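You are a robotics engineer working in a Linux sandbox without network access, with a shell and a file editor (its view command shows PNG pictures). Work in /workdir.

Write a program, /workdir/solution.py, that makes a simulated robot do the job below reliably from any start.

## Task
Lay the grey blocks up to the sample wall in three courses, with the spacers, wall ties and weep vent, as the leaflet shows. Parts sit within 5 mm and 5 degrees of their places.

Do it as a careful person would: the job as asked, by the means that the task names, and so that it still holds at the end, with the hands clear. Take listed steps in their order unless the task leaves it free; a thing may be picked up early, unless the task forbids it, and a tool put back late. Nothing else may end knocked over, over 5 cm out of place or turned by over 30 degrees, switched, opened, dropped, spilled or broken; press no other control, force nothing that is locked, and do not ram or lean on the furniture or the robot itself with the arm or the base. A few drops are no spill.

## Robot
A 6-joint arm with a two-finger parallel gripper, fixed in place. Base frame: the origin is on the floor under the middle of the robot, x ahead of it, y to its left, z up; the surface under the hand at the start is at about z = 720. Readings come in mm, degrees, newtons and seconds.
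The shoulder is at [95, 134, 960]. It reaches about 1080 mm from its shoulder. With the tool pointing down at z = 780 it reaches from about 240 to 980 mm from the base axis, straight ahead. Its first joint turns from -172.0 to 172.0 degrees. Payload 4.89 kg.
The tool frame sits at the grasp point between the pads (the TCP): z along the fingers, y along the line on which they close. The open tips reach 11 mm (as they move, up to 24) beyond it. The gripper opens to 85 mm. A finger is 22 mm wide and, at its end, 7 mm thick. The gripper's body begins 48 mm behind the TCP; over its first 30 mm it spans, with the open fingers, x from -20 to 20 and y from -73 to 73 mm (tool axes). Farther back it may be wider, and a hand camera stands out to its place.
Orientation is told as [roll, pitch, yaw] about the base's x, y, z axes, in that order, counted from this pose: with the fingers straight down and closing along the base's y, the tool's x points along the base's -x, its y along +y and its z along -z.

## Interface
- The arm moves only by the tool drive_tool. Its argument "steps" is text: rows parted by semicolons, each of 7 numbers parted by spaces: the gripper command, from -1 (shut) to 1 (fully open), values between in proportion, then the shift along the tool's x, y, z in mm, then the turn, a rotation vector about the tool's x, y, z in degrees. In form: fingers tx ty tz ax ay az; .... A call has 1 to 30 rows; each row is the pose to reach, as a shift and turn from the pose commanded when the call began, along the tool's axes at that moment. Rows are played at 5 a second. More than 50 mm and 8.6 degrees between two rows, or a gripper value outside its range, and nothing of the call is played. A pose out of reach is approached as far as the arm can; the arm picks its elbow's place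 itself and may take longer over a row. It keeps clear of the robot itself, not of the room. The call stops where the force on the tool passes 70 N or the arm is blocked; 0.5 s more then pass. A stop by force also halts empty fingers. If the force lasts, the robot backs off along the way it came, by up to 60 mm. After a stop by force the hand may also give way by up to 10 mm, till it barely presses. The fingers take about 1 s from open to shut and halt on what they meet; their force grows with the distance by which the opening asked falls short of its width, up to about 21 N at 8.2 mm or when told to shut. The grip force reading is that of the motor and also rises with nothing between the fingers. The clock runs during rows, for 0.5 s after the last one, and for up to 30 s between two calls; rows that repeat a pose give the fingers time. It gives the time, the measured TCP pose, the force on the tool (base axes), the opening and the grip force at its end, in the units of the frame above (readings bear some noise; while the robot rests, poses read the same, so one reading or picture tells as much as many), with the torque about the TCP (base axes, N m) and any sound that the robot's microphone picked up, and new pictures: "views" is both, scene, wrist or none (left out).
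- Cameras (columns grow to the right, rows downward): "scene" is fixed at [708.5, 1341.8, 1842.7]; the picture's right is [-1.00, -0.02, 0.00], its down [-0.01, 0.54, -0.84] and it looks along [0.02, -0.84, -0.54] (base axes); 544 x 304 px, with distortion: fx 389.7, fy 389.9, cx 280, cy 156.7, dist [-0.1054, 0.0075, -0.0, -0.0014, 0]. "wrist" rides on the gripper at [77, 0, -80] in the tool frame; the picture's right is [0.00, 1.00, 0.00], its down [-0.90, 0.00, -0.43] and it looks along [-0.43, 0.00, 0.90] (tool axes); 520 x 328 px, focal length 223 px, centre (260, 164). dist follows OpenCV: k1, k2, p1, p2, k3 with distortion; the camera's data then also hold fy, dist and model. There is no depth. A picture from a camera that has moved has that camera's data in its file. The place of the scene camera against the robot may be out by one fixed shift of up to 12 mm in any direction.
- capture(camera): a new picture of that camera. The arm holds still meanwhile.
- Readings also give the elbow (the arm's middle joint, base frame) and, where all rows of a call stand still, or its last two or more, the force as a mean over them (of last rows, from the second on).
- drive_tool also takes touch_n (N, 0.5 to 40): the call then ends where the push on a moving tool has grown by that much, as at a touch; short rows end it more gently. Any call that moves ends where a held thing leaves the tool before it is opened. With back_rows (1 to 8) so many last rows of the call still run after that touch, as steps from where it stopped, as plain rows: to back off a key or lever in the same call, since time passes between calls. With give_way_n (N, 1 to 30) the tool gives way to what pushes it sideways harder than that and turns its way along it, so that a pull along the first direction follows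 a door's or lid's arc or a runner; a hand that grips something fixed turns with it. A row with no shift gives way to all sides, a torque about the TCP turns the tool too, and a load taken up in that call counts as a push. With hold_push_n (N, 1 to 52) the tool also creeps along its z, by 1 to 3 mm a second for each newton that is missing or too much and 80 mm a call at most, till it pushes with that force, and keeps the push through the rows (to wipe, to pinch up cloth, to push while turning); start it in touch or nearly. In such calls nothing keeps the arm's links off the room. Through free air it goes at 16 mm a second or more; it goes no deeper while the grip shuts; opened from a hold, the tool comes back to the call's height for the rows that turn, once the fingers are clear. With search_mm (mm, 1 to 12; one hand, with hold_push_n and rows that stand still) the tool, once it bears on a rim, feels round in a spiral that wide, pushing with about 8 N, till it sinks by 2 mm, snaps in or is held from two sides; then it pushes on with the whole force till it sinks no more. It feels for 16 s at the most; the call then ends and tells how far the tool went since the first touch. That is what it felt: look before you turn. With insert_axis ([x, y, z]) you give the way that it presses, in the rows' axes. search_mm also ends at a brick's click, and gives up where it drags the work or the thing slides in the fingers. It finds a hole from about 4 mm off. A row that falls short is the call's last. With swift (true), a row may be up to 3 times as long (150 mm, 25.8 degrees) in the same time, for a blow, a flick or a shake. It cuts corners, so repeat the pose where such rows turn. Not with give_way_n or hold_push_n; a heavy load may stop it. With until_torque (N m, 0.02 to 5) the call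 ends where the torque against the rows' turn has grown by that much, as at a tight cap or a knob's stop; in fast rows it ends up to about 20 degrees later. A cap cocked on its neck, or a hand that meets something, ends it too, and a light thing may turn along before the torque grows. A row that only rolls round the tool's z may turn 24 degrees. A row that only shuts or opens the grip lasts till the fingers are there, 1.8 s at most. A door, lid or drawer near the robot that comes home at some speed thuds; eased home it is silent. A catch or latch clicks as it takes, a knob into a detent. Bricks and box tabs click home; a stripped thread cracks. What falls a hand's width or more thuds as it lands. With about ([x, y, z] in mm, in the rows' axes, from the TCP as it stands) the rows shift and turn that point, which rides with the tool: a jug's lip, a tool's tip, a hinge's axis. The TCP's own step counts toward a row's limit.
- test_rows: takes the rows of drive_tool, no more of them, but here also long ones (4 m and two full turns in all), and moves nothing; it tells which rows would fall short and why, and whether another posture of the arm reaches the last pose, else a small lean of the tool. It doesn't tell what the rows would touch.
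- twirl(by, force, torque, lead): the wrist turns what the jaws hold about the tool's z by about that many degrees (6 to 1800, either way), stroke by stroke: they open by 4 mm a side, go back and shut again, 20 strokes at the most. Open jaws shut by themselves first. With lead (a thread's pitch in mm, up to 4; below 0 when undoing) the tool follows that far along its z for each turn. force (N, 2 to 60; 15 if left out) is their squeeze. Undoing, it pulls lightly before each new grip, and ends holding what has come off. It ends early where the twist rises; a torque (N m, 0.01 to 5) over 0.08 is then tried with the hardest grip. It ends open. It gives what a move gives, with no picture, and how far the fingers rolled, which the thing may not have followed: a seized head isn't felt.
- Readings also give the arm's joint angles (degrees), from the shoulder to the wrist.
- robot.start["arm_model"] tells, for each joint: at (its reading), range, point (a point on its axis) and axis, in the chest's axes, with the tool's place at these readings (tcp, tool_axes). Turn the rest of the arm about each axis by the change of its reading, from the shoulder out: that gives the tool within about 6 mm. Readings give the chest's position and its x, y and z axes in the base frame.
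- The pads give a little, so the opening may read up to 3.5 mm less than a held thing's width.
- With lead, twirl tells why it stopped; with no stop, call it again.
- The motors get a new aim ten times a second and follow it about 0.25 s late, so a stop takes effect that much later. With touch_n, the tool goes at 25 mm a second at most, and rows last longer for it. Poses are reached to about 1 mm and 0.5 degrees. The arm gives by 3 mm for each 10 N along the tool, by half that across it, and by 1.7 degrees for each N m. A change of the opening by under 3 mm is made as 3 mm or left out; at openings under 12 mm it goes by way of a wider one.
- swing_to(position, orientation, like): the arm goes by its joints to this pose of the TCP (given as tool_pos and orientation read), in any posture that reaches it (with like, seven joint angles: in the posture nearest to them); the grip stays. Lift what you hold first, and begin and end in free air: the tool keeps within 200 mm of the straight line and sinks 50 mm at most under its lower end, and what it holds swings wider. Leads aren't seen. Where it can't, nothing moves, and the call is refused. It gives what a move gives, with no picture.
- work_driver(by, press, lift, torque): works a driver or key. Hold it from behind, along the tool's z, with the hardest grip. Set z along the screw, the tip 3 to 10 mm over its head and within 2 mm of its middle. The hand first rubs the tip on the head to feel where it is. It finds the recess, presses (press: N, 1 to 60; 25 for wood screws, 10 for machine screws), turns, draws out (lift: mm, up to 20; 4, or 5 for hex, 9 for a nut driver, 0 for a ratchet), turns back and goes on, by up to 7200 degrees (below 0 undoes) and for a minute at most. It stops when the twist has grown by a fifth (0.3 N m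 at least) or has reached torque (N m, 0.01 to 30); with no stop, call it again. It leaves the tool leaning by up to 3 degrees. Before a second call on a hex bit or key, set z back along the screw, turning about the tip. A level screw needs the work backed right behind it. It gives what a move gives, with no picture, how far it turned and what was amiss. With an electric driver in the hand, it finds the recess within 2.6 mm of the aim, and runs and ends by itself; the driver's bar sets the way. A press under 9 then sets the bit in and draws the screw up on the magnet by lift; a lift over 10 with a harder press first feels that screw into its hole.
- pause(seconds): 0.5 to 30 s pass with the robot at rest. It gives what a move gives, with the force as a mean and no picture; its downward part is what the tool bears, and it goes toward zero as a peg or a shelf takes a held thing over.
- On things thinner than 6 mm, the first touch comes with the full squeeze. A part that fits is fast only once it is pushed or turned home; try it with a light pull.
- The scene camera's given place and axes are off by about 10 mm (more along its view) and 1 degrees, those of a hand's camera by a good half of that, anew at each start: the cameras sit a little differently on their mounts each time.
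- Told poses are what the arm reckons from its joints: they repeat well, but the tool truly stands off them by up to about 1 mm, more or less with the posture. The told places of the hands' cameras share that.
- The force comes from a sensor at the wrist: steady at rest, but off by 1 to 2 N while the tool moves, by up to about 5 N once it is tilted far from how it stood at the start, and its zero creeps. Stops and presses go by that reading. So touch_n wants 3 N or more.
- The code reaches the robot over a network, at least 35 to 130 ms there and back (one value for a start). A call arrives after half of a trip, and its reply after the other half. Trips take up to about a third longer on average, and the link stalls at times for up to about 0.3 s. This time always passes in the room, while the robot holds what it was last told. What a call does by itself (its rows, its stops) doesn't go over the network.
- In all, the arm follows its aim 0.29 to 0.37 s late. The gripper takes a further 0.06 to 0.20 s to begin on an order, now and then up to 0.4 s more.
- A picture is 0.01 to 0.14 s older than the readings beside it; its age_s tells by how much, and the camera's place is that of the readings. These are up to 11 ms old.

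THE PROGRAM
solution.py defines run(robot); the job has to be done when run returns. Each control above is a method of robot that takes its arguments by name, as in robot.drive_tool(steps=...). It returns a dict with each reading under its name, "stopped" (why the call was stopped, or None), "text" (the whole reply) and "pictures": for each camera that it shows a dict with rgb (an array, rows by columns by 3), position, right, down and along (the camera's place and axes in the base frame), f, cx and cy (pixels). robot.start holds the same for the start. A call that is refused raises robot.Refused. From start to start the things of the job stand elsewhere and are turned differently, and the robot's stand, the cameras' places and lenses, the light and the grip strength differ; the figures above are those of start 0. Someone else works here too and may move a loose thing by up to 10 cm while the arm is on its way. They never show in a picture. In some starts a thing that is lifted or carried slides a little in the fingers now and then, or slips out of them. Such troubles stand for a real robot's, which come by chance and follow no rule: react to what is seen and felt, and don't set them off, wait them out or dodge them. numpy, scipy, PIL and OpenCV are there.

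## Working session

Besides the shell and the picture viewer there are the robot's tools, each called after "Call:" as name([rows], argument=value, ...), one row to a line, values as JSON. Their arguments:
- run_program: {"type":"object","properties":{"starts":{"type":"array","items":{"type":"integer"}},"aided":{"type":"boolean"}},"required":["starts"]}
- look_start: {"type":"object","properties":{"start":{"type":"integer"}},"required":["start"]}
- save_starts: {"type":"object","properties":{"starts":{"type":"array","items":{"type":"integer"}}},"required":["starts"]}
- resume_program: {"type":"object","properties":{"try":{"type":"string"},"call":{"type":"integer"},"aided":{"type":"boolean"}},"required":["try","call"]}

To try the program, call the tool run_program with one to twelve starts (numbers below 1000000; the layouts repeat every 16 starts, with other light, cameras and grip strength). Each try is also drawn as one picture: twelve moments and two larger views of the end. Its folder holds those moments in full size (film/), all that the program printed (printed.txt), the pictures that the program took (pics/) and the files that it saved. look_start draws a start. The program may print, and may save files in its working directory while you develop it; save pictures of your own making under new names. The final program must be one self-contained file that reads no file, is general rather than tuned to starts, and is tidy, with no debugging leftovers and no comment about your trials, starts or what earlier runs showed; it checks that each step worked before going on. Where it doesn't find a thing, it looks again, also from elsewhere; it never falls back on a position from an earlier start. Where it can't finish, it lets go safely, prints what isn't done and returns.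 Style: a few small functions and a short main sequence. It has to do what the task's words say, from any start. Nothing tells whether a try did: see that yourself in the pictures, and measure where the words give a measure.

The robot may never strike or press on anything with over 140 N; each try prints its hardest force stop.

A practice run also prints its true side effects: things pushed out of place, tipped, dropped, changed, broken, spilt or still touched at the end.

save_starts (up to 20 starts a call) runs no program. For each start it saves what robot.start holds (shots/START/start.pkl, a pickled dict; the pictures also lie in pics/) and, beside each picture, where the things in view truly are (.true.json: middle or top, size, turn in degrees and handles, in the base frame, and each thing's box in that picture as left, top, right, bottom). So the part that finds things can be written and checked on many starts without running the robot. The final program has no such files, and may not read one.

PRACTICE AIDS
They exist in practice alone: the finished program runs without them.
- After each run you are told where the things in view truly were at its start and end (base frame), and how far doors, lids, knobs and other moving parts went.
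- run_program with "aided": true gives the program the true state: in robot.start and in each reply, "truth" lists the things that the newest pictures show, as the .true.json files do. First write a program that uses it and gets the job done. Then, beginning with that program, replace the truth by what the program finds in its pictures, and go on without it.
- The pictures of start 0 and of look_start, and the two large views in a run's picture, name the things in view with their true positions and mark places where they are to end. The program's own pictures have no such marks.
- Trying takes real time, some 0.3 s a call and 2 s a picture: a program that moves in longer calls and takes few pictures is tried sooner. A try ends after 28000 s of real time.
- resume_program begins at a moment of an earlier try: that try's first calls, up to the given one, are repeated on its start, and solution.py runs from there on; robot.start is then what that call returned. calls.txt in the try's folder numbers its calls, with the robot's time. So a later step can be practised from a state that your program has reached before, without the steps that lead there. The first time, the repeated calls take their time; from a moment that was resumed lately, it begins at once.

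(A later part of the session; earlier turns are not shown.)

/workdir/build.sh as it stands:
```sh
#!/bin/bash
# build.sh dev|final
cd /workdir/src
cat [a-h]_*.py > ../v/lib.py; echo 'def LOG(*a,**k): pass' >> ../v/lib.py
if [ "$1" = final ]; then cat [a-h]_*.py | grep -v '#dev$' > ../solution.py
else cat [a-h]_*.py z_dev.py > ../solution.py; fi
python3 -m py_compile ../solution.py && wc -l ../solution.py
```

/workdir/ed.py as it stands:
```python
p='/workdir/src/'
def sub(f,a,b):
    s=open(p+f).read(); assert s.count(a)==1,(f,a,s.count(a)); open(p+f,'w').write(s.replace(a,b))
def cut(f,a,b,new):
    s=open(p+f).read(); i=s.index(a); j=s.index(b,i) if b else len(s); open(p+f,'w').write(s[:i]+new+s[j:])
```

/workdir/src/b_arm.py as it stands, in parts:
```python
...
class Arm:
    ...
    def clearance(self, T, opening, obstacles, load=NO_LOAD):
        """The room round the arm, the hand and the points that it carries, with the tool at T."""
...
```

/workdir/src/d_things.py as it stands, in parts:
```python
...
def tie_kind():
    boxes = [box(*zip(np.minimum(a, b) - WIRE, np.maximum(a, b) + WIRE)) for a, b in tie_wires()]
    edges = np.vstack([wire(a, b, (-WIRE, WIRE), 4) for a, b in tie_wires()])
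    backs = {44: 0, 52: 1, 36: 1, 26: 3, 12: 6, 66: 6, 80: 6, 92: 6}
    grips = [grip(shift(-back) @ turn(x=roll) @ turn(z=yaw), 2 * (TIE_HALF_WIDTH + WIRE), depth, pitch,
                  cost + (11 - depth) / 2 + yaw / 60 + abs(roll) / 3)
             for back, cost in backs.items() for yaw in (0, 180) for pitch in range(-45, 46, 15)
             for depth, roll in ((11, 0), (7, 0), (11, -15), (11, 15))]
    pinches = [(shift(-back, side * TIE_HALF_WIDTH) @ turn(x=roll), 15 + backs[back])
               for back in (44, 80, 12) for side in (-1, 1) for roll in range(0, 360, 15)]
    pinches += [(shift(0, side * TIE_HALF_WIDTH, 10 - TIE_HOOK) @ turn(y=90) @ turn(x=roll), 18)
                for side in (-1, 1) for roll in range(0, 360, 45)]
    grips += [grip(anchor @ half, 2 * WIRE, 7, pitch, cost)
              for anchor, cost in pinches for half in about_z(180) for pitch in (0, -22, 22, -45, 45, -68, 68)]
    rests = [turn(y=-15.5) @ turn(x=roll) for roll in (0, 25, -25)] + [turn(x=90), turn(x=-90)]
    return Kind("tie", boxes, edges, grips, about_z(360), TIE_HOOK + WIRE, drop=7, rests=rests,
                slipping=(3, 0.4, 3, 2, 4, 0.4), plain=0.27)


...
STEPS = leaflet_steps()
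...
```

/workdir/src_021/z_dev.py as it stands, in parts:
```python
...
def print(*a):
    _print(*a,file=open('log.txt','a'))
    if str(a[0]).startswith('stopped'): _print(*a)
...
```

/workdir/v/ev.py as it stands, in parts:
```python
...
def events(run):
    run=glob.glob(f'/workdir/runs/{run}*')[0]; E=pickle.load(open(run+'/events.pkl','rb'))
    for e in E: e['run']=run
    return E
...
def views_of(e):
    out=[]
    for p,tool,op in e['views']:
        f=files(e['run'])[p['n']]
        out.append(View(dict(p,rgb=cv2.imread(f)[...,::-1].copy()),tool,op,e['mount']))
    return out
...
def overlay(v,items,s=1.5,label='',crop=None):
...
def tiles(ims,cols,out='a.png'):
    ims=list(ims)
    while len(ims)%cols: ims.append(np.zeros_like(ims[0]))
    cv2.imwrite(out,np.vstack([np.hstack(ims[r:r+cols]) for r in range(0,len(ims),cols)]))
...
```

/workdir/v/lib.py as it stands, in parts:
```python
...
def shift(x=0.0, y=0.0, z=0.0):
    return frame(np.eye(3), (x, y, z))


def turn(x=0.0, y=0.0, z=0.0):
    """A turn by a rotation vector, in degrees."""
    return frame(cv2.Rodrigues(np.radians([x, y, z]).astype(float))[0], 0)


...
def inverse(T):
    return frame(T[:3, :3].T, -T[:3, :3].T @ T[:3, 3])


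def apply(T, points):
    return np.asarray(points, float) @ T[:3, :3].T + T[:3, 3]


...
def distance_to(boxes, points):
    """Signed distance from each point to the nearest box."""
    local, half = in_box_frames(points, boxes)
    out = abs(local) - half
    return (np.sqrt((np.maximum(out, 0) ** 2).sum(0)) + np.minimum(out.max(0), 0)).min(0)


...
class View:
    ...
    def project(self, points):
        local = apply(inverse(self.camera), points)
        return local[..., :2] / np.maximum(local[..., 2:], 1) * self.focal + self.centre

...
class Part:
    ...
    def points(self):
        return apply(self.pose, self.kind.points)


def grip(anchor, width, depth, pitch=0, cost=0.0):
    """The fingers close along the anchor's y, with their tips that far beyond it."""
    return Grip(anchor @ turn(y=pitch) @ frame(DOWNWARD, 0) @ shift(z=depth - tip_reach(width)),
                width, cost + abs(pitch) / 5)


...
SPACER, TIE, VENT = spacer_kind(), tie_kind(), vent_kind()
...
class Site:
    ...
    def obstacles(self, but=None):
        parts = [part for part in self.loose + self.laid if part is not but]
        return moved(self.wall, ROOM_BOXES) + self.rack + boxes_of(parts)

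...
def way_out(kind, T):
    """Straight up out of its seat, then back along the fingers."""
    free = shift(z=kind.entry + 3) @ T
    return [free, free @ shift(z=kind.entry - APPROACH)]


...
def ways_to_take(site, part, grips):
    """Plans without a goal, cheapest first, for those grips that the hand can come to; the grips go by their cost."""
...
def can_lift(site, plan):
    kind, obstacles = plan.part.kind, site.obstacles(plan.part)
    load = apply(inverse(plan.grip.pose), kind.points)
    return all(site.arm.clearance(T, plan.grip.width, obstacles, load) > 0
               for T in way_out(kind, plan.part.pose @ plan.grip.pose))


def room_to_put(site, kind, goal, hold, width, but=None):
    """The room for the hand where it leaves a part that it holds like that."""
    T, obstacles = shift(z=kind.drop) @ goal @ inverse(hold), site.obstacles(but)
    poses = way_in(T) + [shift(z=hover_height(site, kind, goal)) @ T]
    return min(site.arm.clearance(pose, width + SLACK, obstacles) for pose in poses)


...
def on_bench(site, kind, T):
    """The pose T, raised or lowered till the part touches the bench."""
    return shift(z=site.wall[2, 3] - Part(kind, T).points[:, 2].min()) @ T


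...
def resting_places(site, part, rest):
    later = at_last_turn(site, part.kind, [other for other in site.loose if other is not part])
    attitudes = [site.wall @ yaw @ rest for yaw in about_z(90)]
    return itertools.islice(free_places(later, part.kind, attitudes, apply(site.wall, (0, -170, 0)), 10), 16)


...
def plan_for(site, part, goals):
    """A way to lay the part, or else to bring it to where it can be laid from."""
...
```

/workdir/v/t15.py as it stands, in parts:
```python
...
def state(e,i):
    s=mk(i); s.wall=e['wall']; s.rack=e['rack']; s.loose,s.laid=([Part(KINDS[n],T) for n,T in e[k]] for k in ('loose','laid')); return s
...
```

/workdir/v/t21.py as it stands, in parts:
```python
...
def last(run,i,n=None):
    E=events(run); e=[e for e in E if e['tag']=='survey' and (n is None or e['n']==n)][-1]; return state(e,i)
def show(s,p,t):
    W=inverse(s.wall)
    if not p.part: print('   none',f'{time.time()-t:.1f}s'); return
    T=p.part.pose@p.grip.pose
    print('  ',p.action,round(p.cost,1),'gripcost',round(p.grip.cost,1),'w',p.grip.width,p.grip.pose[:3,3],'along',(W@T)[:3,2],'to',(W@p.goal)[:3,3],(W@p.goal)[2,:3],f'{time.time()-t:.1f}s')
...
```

```bash
cd /workdir && cat src/g_plan.py src/h_act.py src/z_dev.py
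```

```text
# ---------------------------------------------------------------- choosing how to take a part

Plan = namedtuple("Plan", "cost part grip opening goal action", defaults=(None, "lay"))
NO_PLAN = Plan(np.inf, None, None, None)
APPROACH = 70.0
SLACK = 10.0
EASY = 11.0
KEEP_FREE = box((-199, 199), (-28, 113), (0, 300))


def crowding(room):
    """The cost of having only that much room."""
    return np.inf if room < 1.5 else max(0, 8 - room)


def way_in(T):
    return [T @ shift(z=-back) for back in (APPROACH, 40, 20, 0)]


def way_out(kind, T):
    """Straight up out of its seat, then back along the fingers."""
    free = shift(z=kind.entry + 3) @ T
    return [free, free @ shift(z=kind.entry - APPROACH)]


def hover_height(site, kind, goal):
    return max(kind.entry + 20, site.wall[2, 3] + APPROACH - Part(kind, goal).points[:, 2].min())


def approaches(site, part, one, obstacles):
    """Plans without a goal for one grip, with the fingers opened more or less wide."""
    T = part.pose @ one.pose
    if T[2, 2] > -0.4 or (shut := crowding(site.arm.clearance(T, one.width, obstacles))) == np.inf:
        return
    failures = sum(max(gap(T, old)) < 12 for old in site.tried if abs(old - T).max() < 12)
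    for play in (26, 16, 9):
        opening = min(one.width + play, FULL_OPEN)
        room = min(site.arm.clearance(pose, opening, obstacles) for pose in way_in(T))
        cost = one.cost + tilt(T) / 10 + max(shut, crowding(room)) + (26 - play) / 6 + 4 * failures
        if cost < np.inf:
            yield Plan(cost, part, one, opening)


def ways_to_take(site, part, grips):
    """Plans without a goal, cheapest first, for those grips that the hand can come to; the grips go by their cost."""
    obstacles, waiting = site.obstacles(part), []
    for one in grips:
        while waiting and waiting[0].cost <= one.cost:
            yield waiting.pop(0)
        waiting = sorted([*waiting, *approaches(site, part, one, obstacles)], key=lambda plan: plan.cost)
    yield from waiting


def can_lift(site, plan):
    kind, obstacles = plan.part.kind, site.obstacles(plan.part)
    load = apply(inverse(plan.grip.pose), kind.points)
    return all(site.arm.clearance(T, plan.grip.width, obstacles, load) > 0
               for T in way_out(kind, plan.part.pose @ plan.grip.pose))


def room_to_put(site, kind, goal, hold, width, but=None):
    """The room for the hand where it leaves a part that it holds like that."""
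    T, obstacles = shift(z=kind.drop) @ goal @ inverse(hold), site.obstacles(but)
    poses = way_in(T) + [shift(z=hover_height(site, kind, goal)) @ T]
    return min(site.arm.clearance(pose, width + SLACK, obstacles) for pose in poses)


def best_plan(site, part, goals):
    """The cheapest way to take the part and put it at one of the goals."""
    best = NO_PLAN
    for plan in ways_to_take(site, part, part.kind.grips) if goals else ():
        if plan.cost >= best.cost:
            break
        one = plan.grip
        for goal in goals if can_lift(site, plan) else ():
            room = room_to_put(site, part.kind, goal, inverse(one.pose), one.width, part)
            twist = site.arm.roll(goal @ one.pose) - site.arm.roll(part.pose @ one.pose)
            cost = plan.cost + max(crowding(room) - 4, 0) + abs(twist) / 180 + tilt(goal @ one.pose) / 30
            if cost < best.cost:
                best = plan._replace(cost=cost, goal=goal)
    return best


def in_the_way(site):
    zone = moved(site.wall, [KEEP_FREE])
    return [part for part in site.loose if distance_to(zone, part.points).min() < 4]


def taking_cost(site, part, dearest=np.inf):
    plans = ways_to_take(site, part, [one for one in part.kind.grips if one.cost < dearest])
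    return next((plan.cost for plan in plans if can_lift(site, plan)), np.inf)


def imagined(site, **changes):
    other = copy.copy(site)
    vars(other).update(changes)
    return other


def at_last_turn(site, kind, loose):
    """The site as it will be when the last part of a kind is to be laid."""
    last = max(index for index, (other, _) in enumerate(STEPS) if other is kind)
    return imagined(site, loose=loose, laid=[Part(other, site.wall @ T) for other, T in STEPS[:last]])


def on_bench(site, kind, T):
    """The pose T, raised or lowered till the part touches the bench."""
    return shift(z=site.wall[2, 3] - Part(kind, T).points[:, 2].min()) @ T


def free_places(site, kind, attitudes, near, liking_room):
    """Poses, turned like one of the attitudes, in which a part would lie free on the bench and be easy to take.
    Those near a point come first and, the more so with `liking_room`, those with much room."""
    spots = level_grid(site.wall, (-480, 481), (-170, 251), 28, 30).reshape(-1, 3)
    obstacles, zone, bench = site.obstacles(), moved(site.wall, [KEEP_FREE]) + site.spared, moved(site.wall, [HEADROOM])
    room = np.minimum(distance_to([one for one in obstacles if is_raised(site, one)], spots), 90)
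    easy = min(one.cost for one in kind.grips if (attitudes[0] @ one.pose)[2, 2] < -0.9) + 4.5
    for place in spots[np.argsort(np.linalg.norm(spots - near, axis=1) - liking_room * room)]:
        for attitude in attitudes:
            part = Part(kind, on_bench(site, kind, frame(attitude[:3, :3], place) @ inverse(kind.middle)))
            footprint = part.points * [1, 1, 0] + place[2] * UP
            if distance_to(obstacles, footprint).min() > 20 and distance_to(bench, footprint).max() < -20 \
                    and distance_to(zone, footprint).min() > 45 and taking_cost(site, part, easy) < easy + 3.5:
                yield part.pose


def is_raised(site, one_box):
    return corners(one_box)[:, 2].max() > site.wall[2, 3] + 1


def resting_places(site, part, rest):
    later = at_last_turn(site, part.kind, [other for other in site.loose if other is not part])
    attitudes = [site.wall @ yaw @ rest for yaw in about_z(90)]
    return itertools.islice(free_places(later, part.kind, attitudes, apply(site.wall, (0, -170, 0)), 10), 16)


def aside_plan(site, part):
    """A way to move a part to a free place, as nearly right way up as can be."""
    for rest in part.kind.rests if taking_cost(site, part) < np.inf else ():
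        plan = best_plan(site, part, list(resting_places(site, part, rest)))
        if plan.part:
            return plan._replace(cost=plan.cost + 4, action="set aside")
    return NO_PLAN


def slant(end, pitch, roll, flip):
    """A leaning grip, good only for sliding: one pad bears on the block's far top edge, the other tip on its near side."""
    far, beyond = np.copysign(0.5, roll), 12 + 11 * abs(np.sin(np.radians(pitch)))
    width = round((BLOCK_WIDTH + beyond * abs(np.sin(np.radians(roll)))) / np.cos(np.radians(roll)))
    anchor = shift(end, far * BLOCK_WIDTH, BLOCK_HEIGHT) @ turn(x=roll) @ shift(0, -far * width, -beyond)
    return Grip(grip(anchor, width, 0, pitch).pose @ turn(z=180 * (flip > 0)), width, 8 + abs(pitch) / 10 + abs(roll) / 5)


def slants(site, block):
    """The best leaning grips, found by narrowing in on those that leave room."""
    def cost(shares):
        one = slant(*shares * span)
        room = site.arm.clearance(block.pose @ one.pose, one.width + 9, obstacles)
        return one.cost + 2 * max(0, 10 - room) + 10 * (shares[0] * shares[1] < -0.2)
    span, obstacles = np.array([block.kind.points[:, 0].max() - 14, 62, 33, 1]), site.obstacles(block)
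    random, best = np.random.default_rng(0), []
    tried = random.uniform(-1, 1, (3000, 4))
    for scatter in (0.15, 0.07, 0.03):
        best = sorted([*best, *tried], key=cost)[:30]
        tried = np.clip(np.repeat(best, 20, 0) + scatter * random.standard_normal((600, 4)), -1, 1)
    return sorted((slant(*shares * span) for shares in best), key=lambda one: one.cost)


def slide_plan(site, block):
    """A way to slide a block that cannot be lifted where it lies to where it can."""
    site = imagined(site, loose=[other for other in site.loose if other is not block])
    obstacles, takes = site.obstacles(), list(ways_to_take(site, block, slants(site, block)))[:15]
    beside = [one for one in obstacles if is_raised(site, one)]
    least, best = min(distance_to(beside, block.points).min() - 1, 8), NO_PLAN
    nearer = block.pose[:3, 3] + 90 * unit((site.arm.shoulder - block.pose[:3, 3]) * [1, 1, 0])
    goals = free_places(site, block.kind, [block.pose @ turn(z=yaw) for yaw in (0, -25, 25)], nearer, 1)
    for plan, goal in itertools.product(takes, itertools.islice(goals, 20 if takes else 0)):
        way = site.arm.path(block.pose @ plan.grip.pose, goal @ plan.grip.pose, step=15)
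        load = apply(inverse(plan.grip.pose), block.kind.points)
        cost = plan.cost + np.linalg.norm(goal[:3, 3] - nearer) / 60 + gap(block.pose, goal)[1] / 15
        if cost < best.cost and all(distance_to(beside, apply(T, load)).min() > least for T in way) \
                and all(site.arm.clearance(T, plan.opening, obstacles) > 1.5 for T in way + way_in(way[-1])):
            best = plan._replace(cost=cost, goal=goal, action="slide")
    return best


def plan_for(site, part, goals):
    """A way to lay the part, or else to bring it to where it can be laid from."""
    plan = best_plan(site, part, goals)
    if not plan.part:
        plan = aside_plan(site, part)
    if plan.cost > EASY and part.kind in BLOCKS:
        plan = min(plan, slide_plan(site, part), key=lambda plan: plan.cost)
    return plan


def room_plan(site, part):
    """A way to move off the nearest neighbour that keeps a part from being taken."""
    site = imagined(site, spared=[box((-90, 90), (-90, 90), (-90, 90), shift(*part.points.mean(0)))])
    near = sorted((other for other in site.loose if other is not part and other.kind is not VENT),
                  key=lambda other: distance_to(other.boxes, part.points).min())
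    plans = (plan_for(site, other, []) for other in near if distance_to(other.boxes, part.points).min() < 150)
    return next((plan for plan in plans if plan.part), NO_PLAN)


def choose(site, parts, goals):
    """The plan for the part that would lose most by waiting, as the growing wall bars the way to it,
    or that lies nearest to one for which there is no plan yet."""
    def gain(plan):
        later = at_last_turn(site, plan.part.kind, [part for part in site.loose if part.kind is not plan.part.kind])
        apart = min((gap(plan.part.pose, part.pose)[0] for part in stuck), default=0)
        return min(taking_cost(later, plan.part), 30) - 1.2 * plan.cost - apart / 20
    plans = [plan_for(site, part, goals) for part in parts]
    stuck = [part for part, plan in zip(parts, plans) if not plan.part]
    if len(stuck) == len(parts):
        return room_plan(site, parts[0])
    return max((plan for plan in plans if plan.part), key=gain)


# ---------------------------------------------------------------- taking and laying

def confirm(site, part, views, spread, within):
    """Measures a part again; it is trouble if it is not there any more."""
    grade, T = fit_part(views, part, spread, site.obstacles(part), part.kind.middle)
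    LOG(site, "confirm", part, views, T, grade)  #dev
    if grade < part.kind.plain or np.linalg.norm(Part(part.kind, T).points - part.points, axis=1).mean() > within:
        raise Trouble(f"the {part.kind.name} is not where it was")
    part.pose = T


def inspect(site, part):
    """Measures a part from three sides if it is thin or lies askew; tells whether it did."""
    if part.kind not in (TIE, VENT) and tilt(part.pose) < 5:
        return False
    confirm(site, part, look_at(site, part), ASKEW, 10)
    return True


def grasp(site, plan):
    """Comes to the part, sees that it is still between the fingers and shuts them."""
    part, arm, kind = plan.part, site.arm, plan.part.kind
    site.tried.append(part.pose @ plan.grip.pose)
    arm.asked = plan.opening
    travel(site, way_in(part.pose @ plan.grip.pose)[0])
    confirm(site, part, [site.snap()], kind.sliding, 8)
    site.go(part.pose @ plan.grip.pose @ shift(z=20 - APPROACH))
    site.go(part.pose @ plan.grip.pose, touch_n=5)
    confirm(site, part, [site.snap()], kind.sliding, 4)
    arm.set_fingers(0)
    LOG(site, f"shut {arm.opening} of {plan.grip.width:.0f}")  #dev
    if not min(plan.grip.width, BLOCK_WIDTH) - 6 < arm.opening < plan.grip.width + 5:
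        raise Trouble(f"the {kind.name} is not in the fingers")


def take(site, plan):
    """Grasps the part and lifts it out."""
    grasp(site, plan)
    part, arm = plan.part, site.arm
    off = inverse(arm.tool) @ part.pose @ plan.grip.pose
    site.loose.remove(part)
    site.source = part.pose
    site.held = Part(part.kind, shift(off[0, 3], 0, off[2, 3]) @ turn(y=rotation_vector(off)[1]) @ inverse(plan.grip.pose))
    site.go(*way_out(part.kind, arm.tool))


def slide(site, plan):
    """Grasps a block and draws it along the bench."""
    grasp(site, plan)
    site.go(plan.goal @ plan.grip.pose, touch_n=30)
    release(site, plan.opening)
    plan.part.pose = plan.goal
    confirm(site, plan.part, [site.snap()], (5, 5, 0, 0, 0, 4), 20)


def measure_held(site):
    """Sees how the part sits in the fingers now, and gives its pose; it may have sunk or swung between the pads."""
    view, held = site.snap(), site.held

    def fit(sink, pitch):
        hold = turn(y=pitch * held.kind.slipping[4]) @ held.pose
        part = Part(held.kind, shift(z=-sink) @ view.tool @ hold)
        return fit_part([view], part, held.kind.slipping, site.obstacles(), inverse(part.pose) @ view.tool)
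    grade, T = fit(0, 0)
    if grade < held.kind.plain + 0.08:
        others = itertools.starmap(fit, itertools.product((0, 8, 16), (0, -3, 3, -6, 6, -10, 10)))
        grade, T = max([(grade, T)] + [(more - 0.05, U) for more, U in others], key=lambda found: found[0])
    LOG(site, "held", Part(held.kind, view.tool @ held.pose), [view], T, grade)  #dev
    if grade > held.kind.plain:
        held.pose = inverse(view.tool) @ T
    return view.tool @ held.pose


def is_seated(kind, T, goal):
    offsets = Part(kind, T).points - Part(kind, goal).points
    return np.linalg.norm(offsets.mean(0)[:2]) < 4.5 and offsets[:, 2].mean() < kind.drop + 3 and np.ptp(offsets[:, 2]) < 8


def release(site, opening=None):
    """Opens the fingers a little and draws them back."""
    site.arm.set_fingers(opening or site.arm.opening + SLACK)
    site.held = None
    site.go(site.arm.tool @ shift(z=-APPROACH))


def carry(site, goal):
    """Brings the held part above a place and sees how it is held."""
    travel(site, shift(z=hover_height(site, site.held.kind, goal)) @ goal @ inverse(site.held.pose))
    measure_held(site)


def lower(site, goal):
    """Lowers the held part till it touches."""
    arm, held, kind = site.arm, site.held, site.held.kind
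    if room_to_put(site, kind, goal, held.pose, round(arm.opening)) < -1:
        raise Trouble(f"the {kind.name} has slid too far in the fingers")
    target = goal @ inverse(held.pose)
    site.go(shift(z=kind.entry + 8) @ target)
    site.go(shift(z=kind.entry + 4) @ target)
    stopped = arm.move(shift(z=-kind.touch / 2) @ target, touch_n=kind.touch)
    LOG(site, f"down {stopped and stopped[:60]} {(inverse(target) @ arm.tool)[:3, 3].round(1)}")  #dev
    if not arm.is_holding():
        raise Trouble(f"the {kind.name} has slipped out")


def put(site, goal):
    """Sets the held part into its place, trying beside it if it rides on something, and lets go."""
    kind = site.held.kind
    carry(site, goal)
    for x, y in kind.play * np.array([(0, 0), (0, 0), (0, 1), (0, -1), (1, 0), (-1, 0), (0, 1.5), (0, -1.5)]):
        lower(site, goal @ shift(x, y))
        if is_seated(kind, measure_held(site), goal):
            return release(site)
        site.go(shift(z=kind.entry + 12) @ goal @ inverse(site.held.pose))
        measure_held(site)
    raise Trouble(f"the {kind.name} does not go into its place")


def set_down(site, goal):
    """Leaves the held part on the bench."""
    part = Part(site.held.kind, goal)
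    carry(site, goal)
    lower(site, goal)
    release(site)
    site.loose.append(part)
    site.surveyed = abs(goal[2, 1]) < 0.1


def advance(site, kind, goal):
    """Does the next thing that is needed to lay a part, first clearing the wall's ground; true once it is laid."""
    blocking = in_the_way(site)
    parts = blocking or [part for part in site.loose if part.kind is kind]
    if not parts:
        raise Trouble(f"no {kind.name} is to be seen")
    goals = [goal @ same for same in kind.turns if [part.kind for part in blocking] in ([], [kind])]
    plan = choose(site, parts, goals)
    if plan.part and inspect(site, plan.part):
        plan = plan_for(site, plan.part, goals if plan.part in parts else [])
    if not plan.part:
        raise Trouble(f"the {parts[0].kind.name} cannot be taken where it lies")
    LOG(site, f"plan {plan.action} {plan.part.kind.name} {apply(inverse(site.wall), plan.part.pose[:3, 3]).round()} cost {plan.cost:.1f} open {plan.opening:.0f} tilt {tilt(plan.part.pose @ plan.grip.pose):.0f} to {apply(inverse(site.wall), plan.goal[:3, 3]).round()}")  #dev
    if plan.action == "slide":
        return slide(site, plan)
    take(site, plan)
    if plan.action == "set aside":
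        return set_down(site, plan.goal)
    put(site, plan.goal)
    part = Part(kind, plan.goal)
    confirm(site, part, [site.snap()], (2, 2, 1, 0, 0, kind.sliding[5]), 4)
    site.laid.append(part)
    return True


def is_laid(site, kind, goal):
    """Whether a part that has gone missing is in its place after all; then it is counted as laid."""
    part = Part(kind, goal)
    site.loose = [other for other in site.loose if other.kind is not kind or not overlaps(other, [part], 0)]
    if not site.missing(kind):
        return False
    grade, T = fit_part(look_at(site, part), part, (2, 2, 2, 1, 1, 1), site.obstacles(), part.kind.middle)
    LOG(site, "is_laid", part, [], T, grade)  #dev
    seated = abs(Part(kind, T).points - part.points).max() < 4
    if grade > kind.plain + 0.1:
        (site.laid if seated else site.loose).append(Part(kind, T))
        return seated


def get_clear(site):
    """Sets down what is still held and draws the hand back."""
    if site.held and site.arm.is_holding():
        kind = site.held.kind
        site.go(*way_out(kind, site.arm.tool))
        measure_held(site)
        for goal in itertools.chain(*(resting_places(site, site.held, rest) for rest in kind.rests), [site.source]):
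            if room_to_put(site, kind, goal, site.held.pose, round(site.arm.opening)) > 1:
                return set_down(site, goal)
        site.arm.move(shift(z=-300) @ site.arm.tool, touch_n=kind.touch)
    if site.held or site.arm.clearance(site.arm.tool, round(site.arm.opening), site.airspace()) < 10:
        release(site)


def lay(site, kind, goal):
    for attempt in range(12):
        try:
            if not site.surveyed:
                get_clear(site)
                survey(site, (0, 25, -25)[attempt % 3])
                if attempt and is_laid(site, kind, goal):
                    return
            if advance(site, kind, goal):
                return
        except Trouble as trouble:
            print(f"looking again: {trouble}")
            site.surveyed = False
    raise Trouble(f"the {kind.name} could not be laid")


def goal_of(site, kind, place):
    """Where a part belongs; the vent goes midway between the two blocks as they really stand."""
    off = np.mean([(inverse(site.wall) @ part.pose)[0, 3] for part in site.laid]) if kind is VENT else 0
    return site.wall @ shift(off) @ place


def withdraw(site):
    """Lets go of whatever is held and takes the hand up out of the way."""
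    for _ in range(3):
        try:
            get_clear(site)
            return travel(site, shift(z=100) @ site.arm.tool)
        except Trouble as trouble:
            print(f"drawing back: {trouble}")


def run(robot):
    site = Site(robot)
    try:
        find_wall(site)
        for kind, place in STEPS:
            lay(site, kind, goal_of(site, kind, place))
    except Trouble as trouble:
        print(f"stopped: {trouble}; not laid:", ", ".join(kind.name for kind, _ in STEPS[len(site.laid):]))
    if site.wall is not None:
        withdraw(site)


import pickle as _pk
_EVENTS=[]
_print=print
def print(*a):
    _print(*a,file=open('log.txt','a'))
    if str(a[0]).startswith('stopped'): _print(*a)
_NAMES={'block':'slim block','half block':'slim half block','spacer':'joint spacer','tie':'wall tie','vent':'weep vent'}
def _fmt(site,T):
    L=inverse(site.wall)@T
    return ' '.join(f'{v:.1f}' for v in L[:3,3])+' | '+' '.join(f'{v:.1f}' for v in Rotation.from_matrix(L[:3,:3]).as_euler('xyz',degrees=True))
def LOG(site,tag,part=None,views=(),T=None,grade=None):
    r=site.arm.reply; line=f"[{site.robot.n} t{r['time_s']:.0f}] {tag}"
    truth=site.robot.truth
    if tag=='survey':
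        line+=' '+', '.join(f"{p.kind.name}({(inverse(site.wall)@p.pose)[0,3]:.0f},{(inverse(site.wall)@p.pose)[1,3]:.0f}{'' if tilt(p.pose)<3 else ',t%d'%tilt(p.pose)})" for p in site.loose)
    if part is not None:
        d=inverse(part.pose)@T
        line+=f" {part.kind.name} q{grade:.2f} at {_fmt(site,T)} d "+' '.join(f'{v:.1f}' for v in np.r_[d[:3,3],rotation_vector(d)])
        if truth:
            P=Part(part.kind,np.eye(4)).points; c=apply(T,(P.min(0)+P.max(0))/2)
            t=min(truth,key=lambda t:np.linalg.norm(c-t['centre']))
            line+=f" ERR {((c-t['centre'])@site.wall[:3,:3]).round(1)} yaw {(heading(T)-t['yaw']+45)%90-45:.1f} tilt {t.get('tilt')}"
    print(line)
    _EVENTS.append(dict(n=site.robot.n,tag=tag,wall=site.wall,mount=site.mount,rack=site.rack,truth=truth,T=T,grade=grade,
        part=part and (part.kind.name,part.pose),views=[({k:v for k,v in w.shot[0].items() if k!='rgb'},)+w.shot[1:] for w in views],
        loose=[(p.kind.name,p.pose) for p in site.loose if p is not part],laid=[(p.kind.name,p.pose) for p in site.laid]))
class _Robot:
    truth=None
    def __init__(self,robot): self.robot,self.start,self.Refused,self.n=robot,robot.start,robot.Refused,0
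    def __getattr__(self,name):
        def call(**k):
            self.n+=1; r=getattr(self.robot,name)(**k)
            if name=='capture': self.truth=r.get('truth')
            for p in (r.get('pictures') or {}).values(): p['n']=self.n
            return r
        return call
_run=run
def run(robot):
    np.set_printoptions(suppress=True,precision=1,linewidth=170)
    try: _run(_Robot(robot))
    finally: _pk.dump(_EVENTS,open('events.pkl','wb'))
```

```bash
cd /workdir && cat v/t21.py v/fake.py v/mc.py v/t8.py v/t15.py v/ev.py; nproc; free -g
```

```text
from t15 import *
def last(run,i,n=None):
    E=events(run); e=[e for e in E if e['tag']=='survey' and (n is None or e['n']==n)][-1]; return state(e,i)
def show(s,p,t):
    W=inverse(s.wall)
    if not p.part: print('   none',f'{time.time()-t:.1f}s'); return
    T=p.part.pose@p.grip.pose
    print('  ',p.action,round(p.cost,1),'gripcost',round(p.grip.cost,1),'w',p.grip.width,p.grip.pose[:3,3],'along',(W@T)[:3,2],'to',(W@p.goal)[:3,3],(W@p.goal)[2,:3],f'{time.time()-t:.1f}s')
if __name__=='__main__':
  for run,i in (('018_start36',4),('021_start51',3)):
    s=last(run,i); far=s.loose[0]
    for laid in (0,9,17):
        s2=imagined(s,laid=s.laid[:laid]); t=time.time(); print(run,laid,len(list(ways_to_take(s2,far,slants(s2,far))))); show(s2,slide_plan(s2,far),t)
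  s=last('021_start50',2,708); tie=[p for p in s.loose if p.kind is TIE][0]
  for k in range(3):
    t=time.time(); p=plan_for(s,tie,[s.wall@STEPS[16][1]]); show(s,p,t)
    if not p.part or p.action=='lay': break
    tie.pose=p.goal
import lib
from data import *
KINDS={k.name:k for k in (FULL,HALF,SPACER,TIE,VENT)}
P=pickle.load(open('parts.pkl','rb'))
class Fake:
    class Refused(Exception): pass
    def __init__(s,i):
        s.start=pickle.load(open(f'../shots/{i}/start.pkl','rb')); s.r=dict(s.start); s.rows=0; s.site=None; s.width=0
    def drive_tool(s,steps,**o):
        rows=np.array([list(map(float,r.split())) for r in steps.split(';')]); T=s.site.arm.tool; s.rows+=len(rows)
        prev=np.eye(4)
        for r in rows:
            N=nudge(r[1:]); g=gap(prev,N); assert g[0]<50 and g[1]<8.6,g; prev=N
            if s.site.arm.link_balls(T@N) is None: print('    !! out of reach')
        T=T@N
        s.r=dict(s.r,tool_pos=T[:3,3],orientation=Rotation.from_matrix(T[:3,:3]@DOWNWARD.T).as_euler('xyz',degrees=True),opening=max((rows[-1,0]+1)/2*85,s.width),stopped=None,text="")
        return s.r
    def capture(s,camera): return s.r
O={k:getattr(lib,k) for k in ('grasp','set_down','slide','release')}
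def sim(i,verbose=True,perturb=None):
    r=Fake(i); site=Site(r); r.site=site; site.wall=P[i]['wall']; site.rack=moved(P[i]['rack'],RACK_BOXES)
    site.loose=[Part(KINDS[n],T) for n,T in P[i]['parts']]
    for p in site.loose:
        low=p.points[:,2].min()-site.wall[2,3]
        if p.kind is TIE and low<0: p.pose=shift(z=-low)@p.pose
    if perturb: perturb(site)
    lib.confirm=lambda *a:None; lib.is_laid=lambda *a:False
    lib.measure_held=lambda site: site.arm.tool@site.held.pose
    def grasp(site,plan):
        r.width=plan.grip.width; T=plan.part.pose@plan.grip.pose
        if verbose and (plan.cost>10 or tilt(T)>31): print(f'   {len(site.laid)} {plan.action} {plan.part.kind.name} at',apply(inverse(site.wall),plan.part.pose[:3,3]).round(),f'cost {plan.cost:.1f} gripcost {plan.grip.cost:.1f} open {plan.opening:.0f} tilt {tilt(T):.0f}')
        O['grasp'](site,plan)
    def release(site,*a): O['release'](site,*a); r.width=0
    def set_down(site,goal):
        O['set_down'](site,goal); p=site.loose[-1]
        if p.kind is TIE and 0.7>abs(goal[2,1])>0.3: print("   rolled"); p.pose=on_bench(site,TIE,goal@turn(x=-np.degrees(np.arcsin(goal[2,1]))))
        if verbose: print('   aside',p.kind.name,apply(inverse(site.wall),goal[:3,3]).round())
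    def slide(site,plan):
        a=inverse(site.wall)@plan.part.pose; O['slide'](site,plan); c=inverse(site.wall)@plan.goal; G=plan.grip.pose
        print('   slide',len(site.laid),plan.part.kind.name,a[:2,3].round(),round(heading(a)),'->',c[:2,3].round(),round(heading(c)),'roll',round(np.degrees(np.arcsin(G[2,1]))),'x',round(G[0,3]))
    def survey(site,swing=0):
        site.arm.asked=85; r.width=0; site.surveyed=True
        v=look(site,[(t,b+swing,*x) for t,b,*x in BENCH_VIEWS])
        if len(v)<10: print('   views',len(v))
    lib.grasp,lib.release,lib.set_down,lib.slide,lib.survey=grasp,release,set_down,slide,survey
    t=time.time()
    try:
        site.go(shift(*LOOKOUT)@turn(y=-12)@frame(DOWNWARD,0)); look(site,[((0, 60, 100), 90, 15, 420)]); v=look(site,WALL_VIEWS)
        for kind,place in STEPS: lay(site,kind,site.wall@place)
    except Trouble as e: print('   FAILED',e,[(p.kind.name,apply(inverse(site.wall),p.pose[:3,3]).round().tolist(),taking_cost(site,p)) for p in site.loose]); pickle.dump(dict(loose=[(p.kind.name,p.pose) for p in site.loose]),open('fail.pkl','wb'))
    print(i,'laid',len(site.laid),'rows',r.rows,f'{time.time()-t:.0f}s',flush=True)
Site.snap=lambda s:1
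if __name__=='__main__':
    for i in map(int,sys.argv[1:]): sim(i)
from fake import *
def perturb_with(seed,move):
    def perturb(site):
        g=np.random.default_rng(seed); site.arm.shoulder=site.arm.shoulder+g.normal(0,1.5,3)*[1,1,0.3]
        for p in site.loose:
            if p.kind is not VENT and not (p.kind is TIE and tilt(p.pose)<5): p.pose=shift(*g.normal(0,0.7,2))@p.pose@(turn(z=g.normal(0,0.5)) if p.kind is not TIE else np.eye(4))
        for _ in range(200*move):
            p=site.loose[g.integers(len(site.loose))]
            if p.kind is VENT or (p.kind is TIE and tilt(p.pose)<5): continue
            d=g.uniform(50,100)*unit(np.r_[g.normal(size=2),0]); q=Part(p.kind,shift(*d)@p.pose)
            raised=[b for b in site.obstacles(p) if is_raised(site,b)]; pts=np.vstack([q.points,q.points*[1,1,0]+[0,0,site.wall[2,3]+2]])
            if distance_to(raised,pts).min()>8 and distance_to(moved(site.wall,[HEADROOM]),q.points*[1,1,0]+[0,0,site.wall[2,3]+28]).max()<-5:
                print('   moved',p.kind.name,apply(inverse(site.wall),p.pose[:3,3]).round(),'->',apply(inverse(site.wall),q.pose[:3,3]).round()); p.pose=q.pose; break
    return perturb
if __name__=='__main__':
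    seed,move=int(sys.argv[1]),int(sys.argv[2])
    for i in (map(int,sys.argv[3:]) if sys.argv[3:] else sorted(P)): sim(i,True,perturb_with(seed*100+i,move))
import lib
from data import *
from fake import Fake,KINDS,P
def mk(i):
    r=Fake(i); site=Site(r); r.site=site; site.wall=P[i]['wall']; site.rack=moved(P[i]['rack'],RACK_BOXES)
    site.loose=[Part(KINDS[n],T) for n,T in P[i]['parts']]; return site
if __name__=='__main__':
  for i in sorted(P):
    site=mk(i); W=inverse(site.wall)
    print(i,'shoulder',apply(W,site.arm.shoulder).round())
    for p in site.loose:
        if p.kind not in (FULL,HALF): continue
        pl=[q for q in ways_to_take(site,p,p.kind.grips) if can_lift(site,q)]
        c=pl[0].cost if pl else np.inf
        if c<9: continue
        xs=(0,25,50,65,80) if p.kind is FULL else (0,15,30)
        G=[(x*s,pitch,grip(shift(x*s,0,BLOCK_HEIGHT-4)@half,BLOCK_WIDTH,16,pitch)) for x in xs for s in (-1,1) for half in about_z(180) for pitch in range(-60,61,10)]
        e=ways_to_take(site,p,[g for *_,g in G])
        d=p.pose[:3,3]-site.arm.shoulder
        print('   ',p.kind.name,(W@p.pose)[:2,3].round(),'dist',round(np.hypot(*d[:2])),'off radial',round((heading(p.pose)-np.degrees(np.arctan2(d[1],d[0]))+90)%180-90),f'cost {c:.1f} end:',len(e),[(round(q.cost,1),[(x,pt) for x,pt,g in G if g is q.grip][0]) for q in e[:2]])
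from ev import *
from t8 import *
import lib
def state(e,i):
    s=mk(i); s.wall=e['wall']; s.rack=e['rack']; s.loose,s.laid=([Part(KINDS[n],T) for n,T in e[k]] for k in ('loose','laid')); return s
def place(s,T): s.arm.reply=s.robot.r=dict(s.robot.r,tool_pos=T[:3,3],orientation=Rotation.from_matrix(T[:3,:3]@DOWNWARD.T).as_euler('xyz',degrees=True))
if __name__=='__main__':
 E=events('021_start48')
 for n,row in ((264,9),(320,11),(481,9)):
  c=[e for e in E if e['n']==n and e['tag']=='confirm'][0]; s=state(c,0); tie=Part(TIE,c['T']); s.loose.append(tie); W=inverse(s.wall)
  place(s,c['views'][-1][1]); p=plan_for(s,tie,[s.wall@STEPS[8][1]]); s.arm.asked=p.opening; print(n,p.cost)
  s.go=lambda *stops:[print(k+1,(W@T)[:3,3].round(),round(tilt(T)),'end',apply(W,s.arm.link_balls(T)[11,:3]).round(),'mid',apply(W,s.arm.link_balls(T)[6,:3]).round(),(distance_to(s.obstacles(),s.arm.link_balls(T)[:20,:3])-s.arm.link_balls(T)[:20,3]).min().round()) for k,T in enumerate([T for a,b in zip((s.arm.tool,*stops),stops) for T in s.arm.path(a,b)]) if abs(k+1-row)<3]
  travel(s,way_in(tie.pose@p.grip.pose)[0])
from data import *
KINDS={k.name:k for k in (FULL,HALF,SPACER,TIE,VENT)}
def events(run):
    run=glob.glob(f'/workdir/runs/{run}*')[0]; E=pickle.load(open(run+'/events.pkl','rb'))
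    for e in E: e['run']=run
    return E
@lru_cache
def files(run):
    F=sorted(glob.glob(run+'/pics/*_wrist.png'),key=lambda f:int(os.path.basename(f).split('_')[0]))[1:]
    N=[int(l.split()[0]) for l in open(run+'/calls.txt') if 'capture' in l]
    return dict(zip(N,F))
def views_of(e):
    out=[]
    for p,tool,op in e['views']:
        f=files(e['run'])[p['n']]
        out.append(View(dict(p,rgb=cv2.imread(f)[...,::-1].copy()),tool,op,e['mount']))
    return out
def blockers_of(e): return moved(e['wall'],ROOM_BOXES)+e['rack']+boxes_of([Part(KINDS[n],T) for n,T in e['loose']+e['laid']])
def overlay(v,items,s=1.5,label='',crop=None):
    im=cv2.resize(v.shot[0]['rgb'][...,::-1].copy(),None,fx=s,fy=s,interpolation=cv2.INTER_CUBIC)
    m=cv2.resize(np.isnan(v.rgb[...,0]).astype(np.uint8),im.shape[1::-1],interpolation=cv2.INTER_NEAREST)
    cv2.drawContours(im,cv2.findContours(m,cv2.RETR_LIST,cv2.CHAIN_APPROX_NONE)[0],-1,(255,200,0),1)
    for E,T,col in items:
        E=visible(v,E,T,[]); P=apply(T,E[:,:3]); p=v.project(P); a=unit(v.project(P+E[:,3:6]@T[:3,:3].T)-p)
        z=apply(inverse(v.camera),P)[:,2:]; p=p+a[:,::-1]*[1,-1]*E[:,12:]*v.focal/z
        for q in (p+0.5)*s-0.5:
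            if abs(q).max()<5000: cv2.circle(im,tuple(np.rint(q*8).astype(int)),9,col,-1,cv2.LINE_AA,3)
    if crop: im=im[int(crop[2]*s):int(crop[3]*s),int(crop[0]*s):int(crop[1]*s)].copy()
    cv2.putText(im,label,(5,15),0,0.5,(0,255,255),1); return im
def tiles(ims,cols,out='a.png'):
    ims=list(ims)
    while len(ims)%cols: ims.append(np.zeros_like(ims[0]))
    cv2.imwrite(out,np.vstack([np.hstack(ims[r:r+cols]) for r in range(0,len(ims),cols)]))
if __name__=='__main__':
    E=events(sys.argv[1]); s=float(sys.argv[2]); cols=int(sys.argv[3]); crop=eval(sys.argv[4]); ims=[]
    for n in map(int,sys.argv[5:]):
        e=[e for e in E if e['n']==n and e['part']][0]; k=KINDS[e['part'][0]]
        for v in views_of(e): ims.append(overlay(v,[(k.edges,e['part'][1],(0,255,0)),(k.edges,e['T'],(255,0,255))],s,f"{n} {e['tag']} {e['grade']:.2f}",crop))
    tiles(ims,cols)
2
               total        used        free      shared  buff/cache   available
Mem:               3           0           3           0           0           3
Swap:              0           0           0
```

```bash
cd /workdir && ./build.sh dev && cd v && cat > t22.py <<'EOF'
from t21 import *
s=last('021_start50',2,708); tie=[p for p in s.loose if p.kind is TIE][0]; W=inverse(s.wall)
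print('laid',len(s.laid),[(p.kind.name,apply(W,p.pose[:3,3]).round()) for p in s.loose])
print(W@tie.pose); print('low',(tie.points[:,2]-s.wall[2,3]).min(), distance_to(s.rack,tie.points).min())
t=time.time(); pl=list(ways_to_take(s,tie,TIE.grips)); print(len(TIE.grips),len(pl),time.time()-t)
ok=[p for p in pl if can_lift(s,p)]; print(len(ok))
obs=s.obstacles(tie)
for p in pl[:8]:
    load=apply(inverse(p.grip.pose),TIE.points)
    print(round(p.cost,1),p.grip.width,[round(s.arm.clearance(T,p.grip.width,obs,load),1) for T in way_out(TIE,tie.pose@p.grip.pose)],(W@tie.pose@p.grip.pose)[:3,2])
for rest in TIE.rests:
    t=time.time(); g=list(resting_places(s,tie,rest)); print(len(g),round(time.time()-t,1),[apply(W,x[:3,3]).round()[:2] for x in g[:3]])
    best=max([(room_to_put(s,TIE,goal,inverse(p.grip.pose),p.grip.width,tie),p.cost) for p in ok[:150] for goal in g[:8]],default=None); print(best)
EOF
OMP_NUM_THREADS=1 python3 t22.py
```

```text
1459 ../solution.py
laid 16 [('block', array([-387.,  217.,    0.])), ('block', array([-431.,  -24.,    0.])), ('tie', array([342., 187.,   6.]))]
[[ -1.    -0.02  -0.03 342.21]
 [ -0.02   1.    -0.07 186.88]
 [  0.03  -0.07  -1.     6.04]
 [  0.     0.     0.     1.  ]]
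low -0.9426930269929699 0.55286276
2688 36 0.2770497798919678
36
31.1 4.8 [np.float64(8.0), np.float64(31.7)] [-0.03  0.66 -0.75]
31.1 4.8 [np.float64(8.0), np.float64(31.7)] [-0.03  0.66 -0.75]
32.8 4.8 [np.float64(8.0), np.float64(31.7)] [-0.03  0.66 -0.75]
32.8 4.8 [np.float64(8.0), np.float64(31.7)] [-0.03  0.66 -0.75]
33.0 4.8 [np.float64(8.0), np.float64(28.6)] [-0.53  0.44 -0.72]
33.0 4.8 [np.float64(8.0), np.float64(28.6)] [-0.53  0.44 -0.72]
33.4 4.8 [np.float64(8.0), np.float64(40.1)] [ 0.23  0.21 -0.95]
33.4 4.8 [np.float64(8.0), np.float64(40.1)] [ 0.23  0.21 -0.95]
16 0.5 [array([  42., -170.]), array([ -42., -170.]), array([  42., -140.])]
(np.float64(-65.04055786132812), np.float64(33.946857774357895))
16 2.4 [array([  42., -172.]), array([ -42., -168.]), array([  42., -142.])]
(np.float64(-82.31201171875), np.float64(36.25193718724096))
16 2.0 [array([  42., -168.]), array([ -42., -172.]), array([  42., -138.])]
(np.float64(-26.301513671875), np.float64(33.946857774357895))
16 0.8 [array([  45., -175.]), array([ -45., -165.]), array([  45., -145.])]
(np.float64(-6.1126708984375), np.float64(36.24038348489871))
16 0.6 [array([  45., -165.]), array([ -45., -175.]), array([  45., -135.])]
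(np.float64(-3.37713623046875), np.float64(33.946857774357895))
```

```bash
cd /workdir/v && cat > t23.py <<'EOF'
from t21 import *
E=events('021_start50'); 
for e in E:
    if e['n']>600 and e['n']<760: print(e['n'],e['tag'][:100],len(e['views']))
e=[e for e in E if e['tag']=='survey' and e['n']==708][0]; s=state(e,2); tie=[p for p in s.loose if p.kind is TIE][0]
ims=[]
for v in views_of(e)[5:]:
    c=v.project(tie.points.mean(0)); x,y=np.clip(c,(80,60),(440,268)).astype(int)
    ims.append(overlay(v,[],3.2,'',(x-80,x+80,y-60,y+60)))
tiles(ims,3)
EOF
python3 t23.py; ls ../runs/021_start50
```

```text
620 survey 10
626 is_laid 0
652 tie near -563 -238 [] 3
658 tie near -580 -242 [] 3
658 tie near 584 361 [] 0
658 survey 10
664 is_laid 0
690 tie near 445 30 [np.float64(0.29), np.float64(0.29), np.float64(0.28), np.float64(0.28)] 3
696 tie near 466 39 [] 3
702 tie near 466 39 [] 3
708 tie near 388 187 [np.float64(0.41), np.float64(0.39), np.float64(0.39), np.float64(0.39)] 3
708 survey 10
728 survey 10
734 is_laid 0
754 tie near -508 414 [] 0
calls.txt
events.pkl
film
film.png
log.txt
pics
printed.txt
solution.py
```

View /workdir/v/a.png

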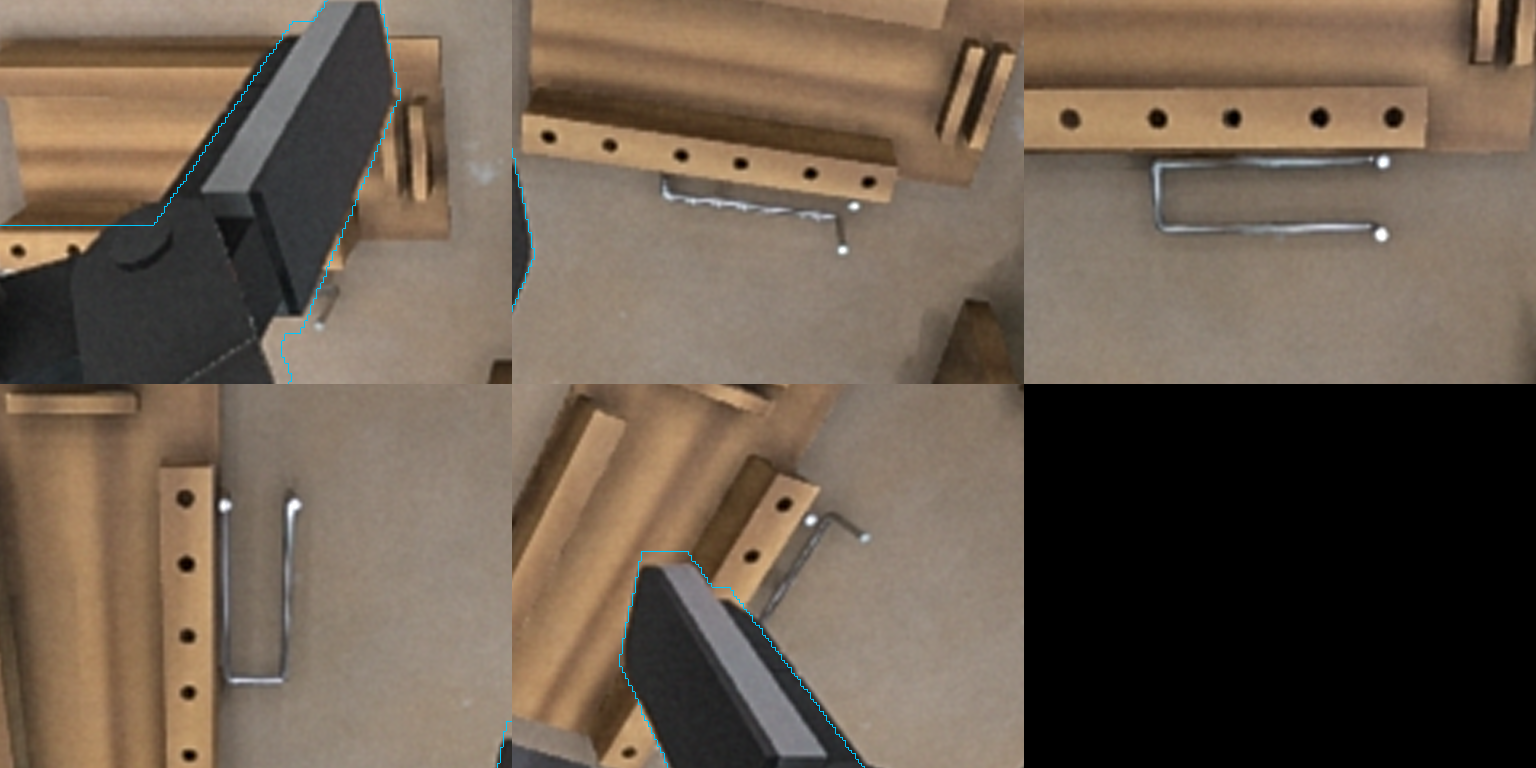

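```bash
cd /workdir && python3 - <<'EOF'
from ed import *
sub('d_things.py',"+ [turn(x=90), turn(x=-90)]","+ [turn(x=roll) for roll in (90, -90, 180)]")
EOF
./build.sh dev && cd v && cat > t24.py <<'EOF'
from t21 import *
s=last('021_start50',2,708); tie=[p for p in s.loose if p.kind is TIE][0]
for k in range(5):
    t=time.time(); p=plan_for(s,tie,[s.wall@STEPS[16][1]]); show(s,p,t)
    if not p.part or p.action=='lay': break
    tie.pose=p.goal
    print('     put along',(inverse(s.wall)@p.goal@p.grip.pose)[:3,2], 'close',(inverse(s.wall)@p.goal@p.grip.pose)[:3,1])
EOF
OMP_NUM_THREADS=1 python3 t24.py
```

```text
1459 ../solution.py
   none 44.9s
```

```bash
cd /workdir/v && OMP_NUM_THREADS=1 python3 t22.py | tail -3; cat > t25.py <<'EOF'
from t21 import *
s=last('021_start50',2,708); tie=[p for p in s.loose if p.kind is TIE][0]; W=inverse(s.wall)
pl=list(ways_to_take(s,tie,TIE.grips))
for p in pl[::2]: print(round(p.cost,1),p.grip.pose[:3,3].round(),(W@tie.pose@p.grip.pose)[:3,2],(W@tie.pose@p.grip.pose)[:3,1])
tie.pose=on_bench(s,TIE,s.wall@shift(300,-150)@turn(x=180))
print([ (round(p.cost,1)) for p in ways_to_take(s,tie,TIE.grips)][:10],min(one.cost for one in TIE.grips if (turn(x=180) @ one.pose)[2, 2] < -0.9))
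EOF
python3 t25.py
```

```text
(np.float64(-3.37713623046875), np.float64(33.946857774357895))
0 27.3 []
None
31.1 [  0.   4. -33.] [-0.03  0.66 -0.75] [-1.   -0.02  0.03]
32.8 [  0.   4. -33.] [-0.03  0.66 -0.75] [-1.   -0.02  0.03]
33.0 [ -9.   7. -33.] [-0.53  0.44 -0.72] [-0.69 -0.72  0.07]
33.4 [  5.  11. -37.] [ 0.23  0.21 -0.95] [-0.72  0.69 -0.03]
33.4 [  0.   9. -37.] [-0.03  0.31 -0.95] [-1.   -0.02  0.03]
33.7 [ -9.   7. -33.] [-0.53  0.44 -0.72] [-0.69 -0.72  0.07]
33.7 [ -5.  11. -37.] [-0.3   0.2  -0.93] [-0.69 -0.72  0.07]
33.9 [  0.   4. -33.] [-0.03  0.66 -0.75] [-1.   -0.02  0.03]
34.0 [ -7.  16. -37.] [-0.4  -0.07 -0.91] [ 0.02 -1.    0.07]
34.2 [ -9.   7. -33.] [-0.53  0.44 -0.72] [-0.69 -0.72  0.07]
35.1 [  5.  11. -37.] [ 0.23  0.21 -0.95] [-0.72  0.69 -0.03]
35.1 [  0.   9. -37.] [-0.03  0.31 -0.95] [-1.   -0.02  0.03]
35.4 [ -5.  11. -37.] [-0.3   0.2  -0.93] [-0.69 -0.72  0.07]
35.7 [ -7.  16. -37.] [-0.4  -0.07 -0.91] [ 0.02 -1.    0.07]
36.2 [  5.  11. -37.] [ 0.23  0.21 -0.95] [-0.72  0.69 -0.03]
36.3 [  0.   9. -37.] [-0.03  0.31 -0.95] [-1.   -0.02  0.03]
36.5 [ -5.  11. -37.] [-0.3   0.2  -0.93] [-0.69 -0.72  0.07]
36.8 [ -7.  16. -37.] [-0.4  -0.07 -0.91] [ 0.02 -1.    0.07]
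[np.float64(31.5), np.float64(31.5), np.float64(31.5), np.float64(31.5), np.float64(31.5), np.float64(31.5), np.float64(31.5), np.float64(31.5), np.float64(31.5), np.float64(31.5)] 15.0
```

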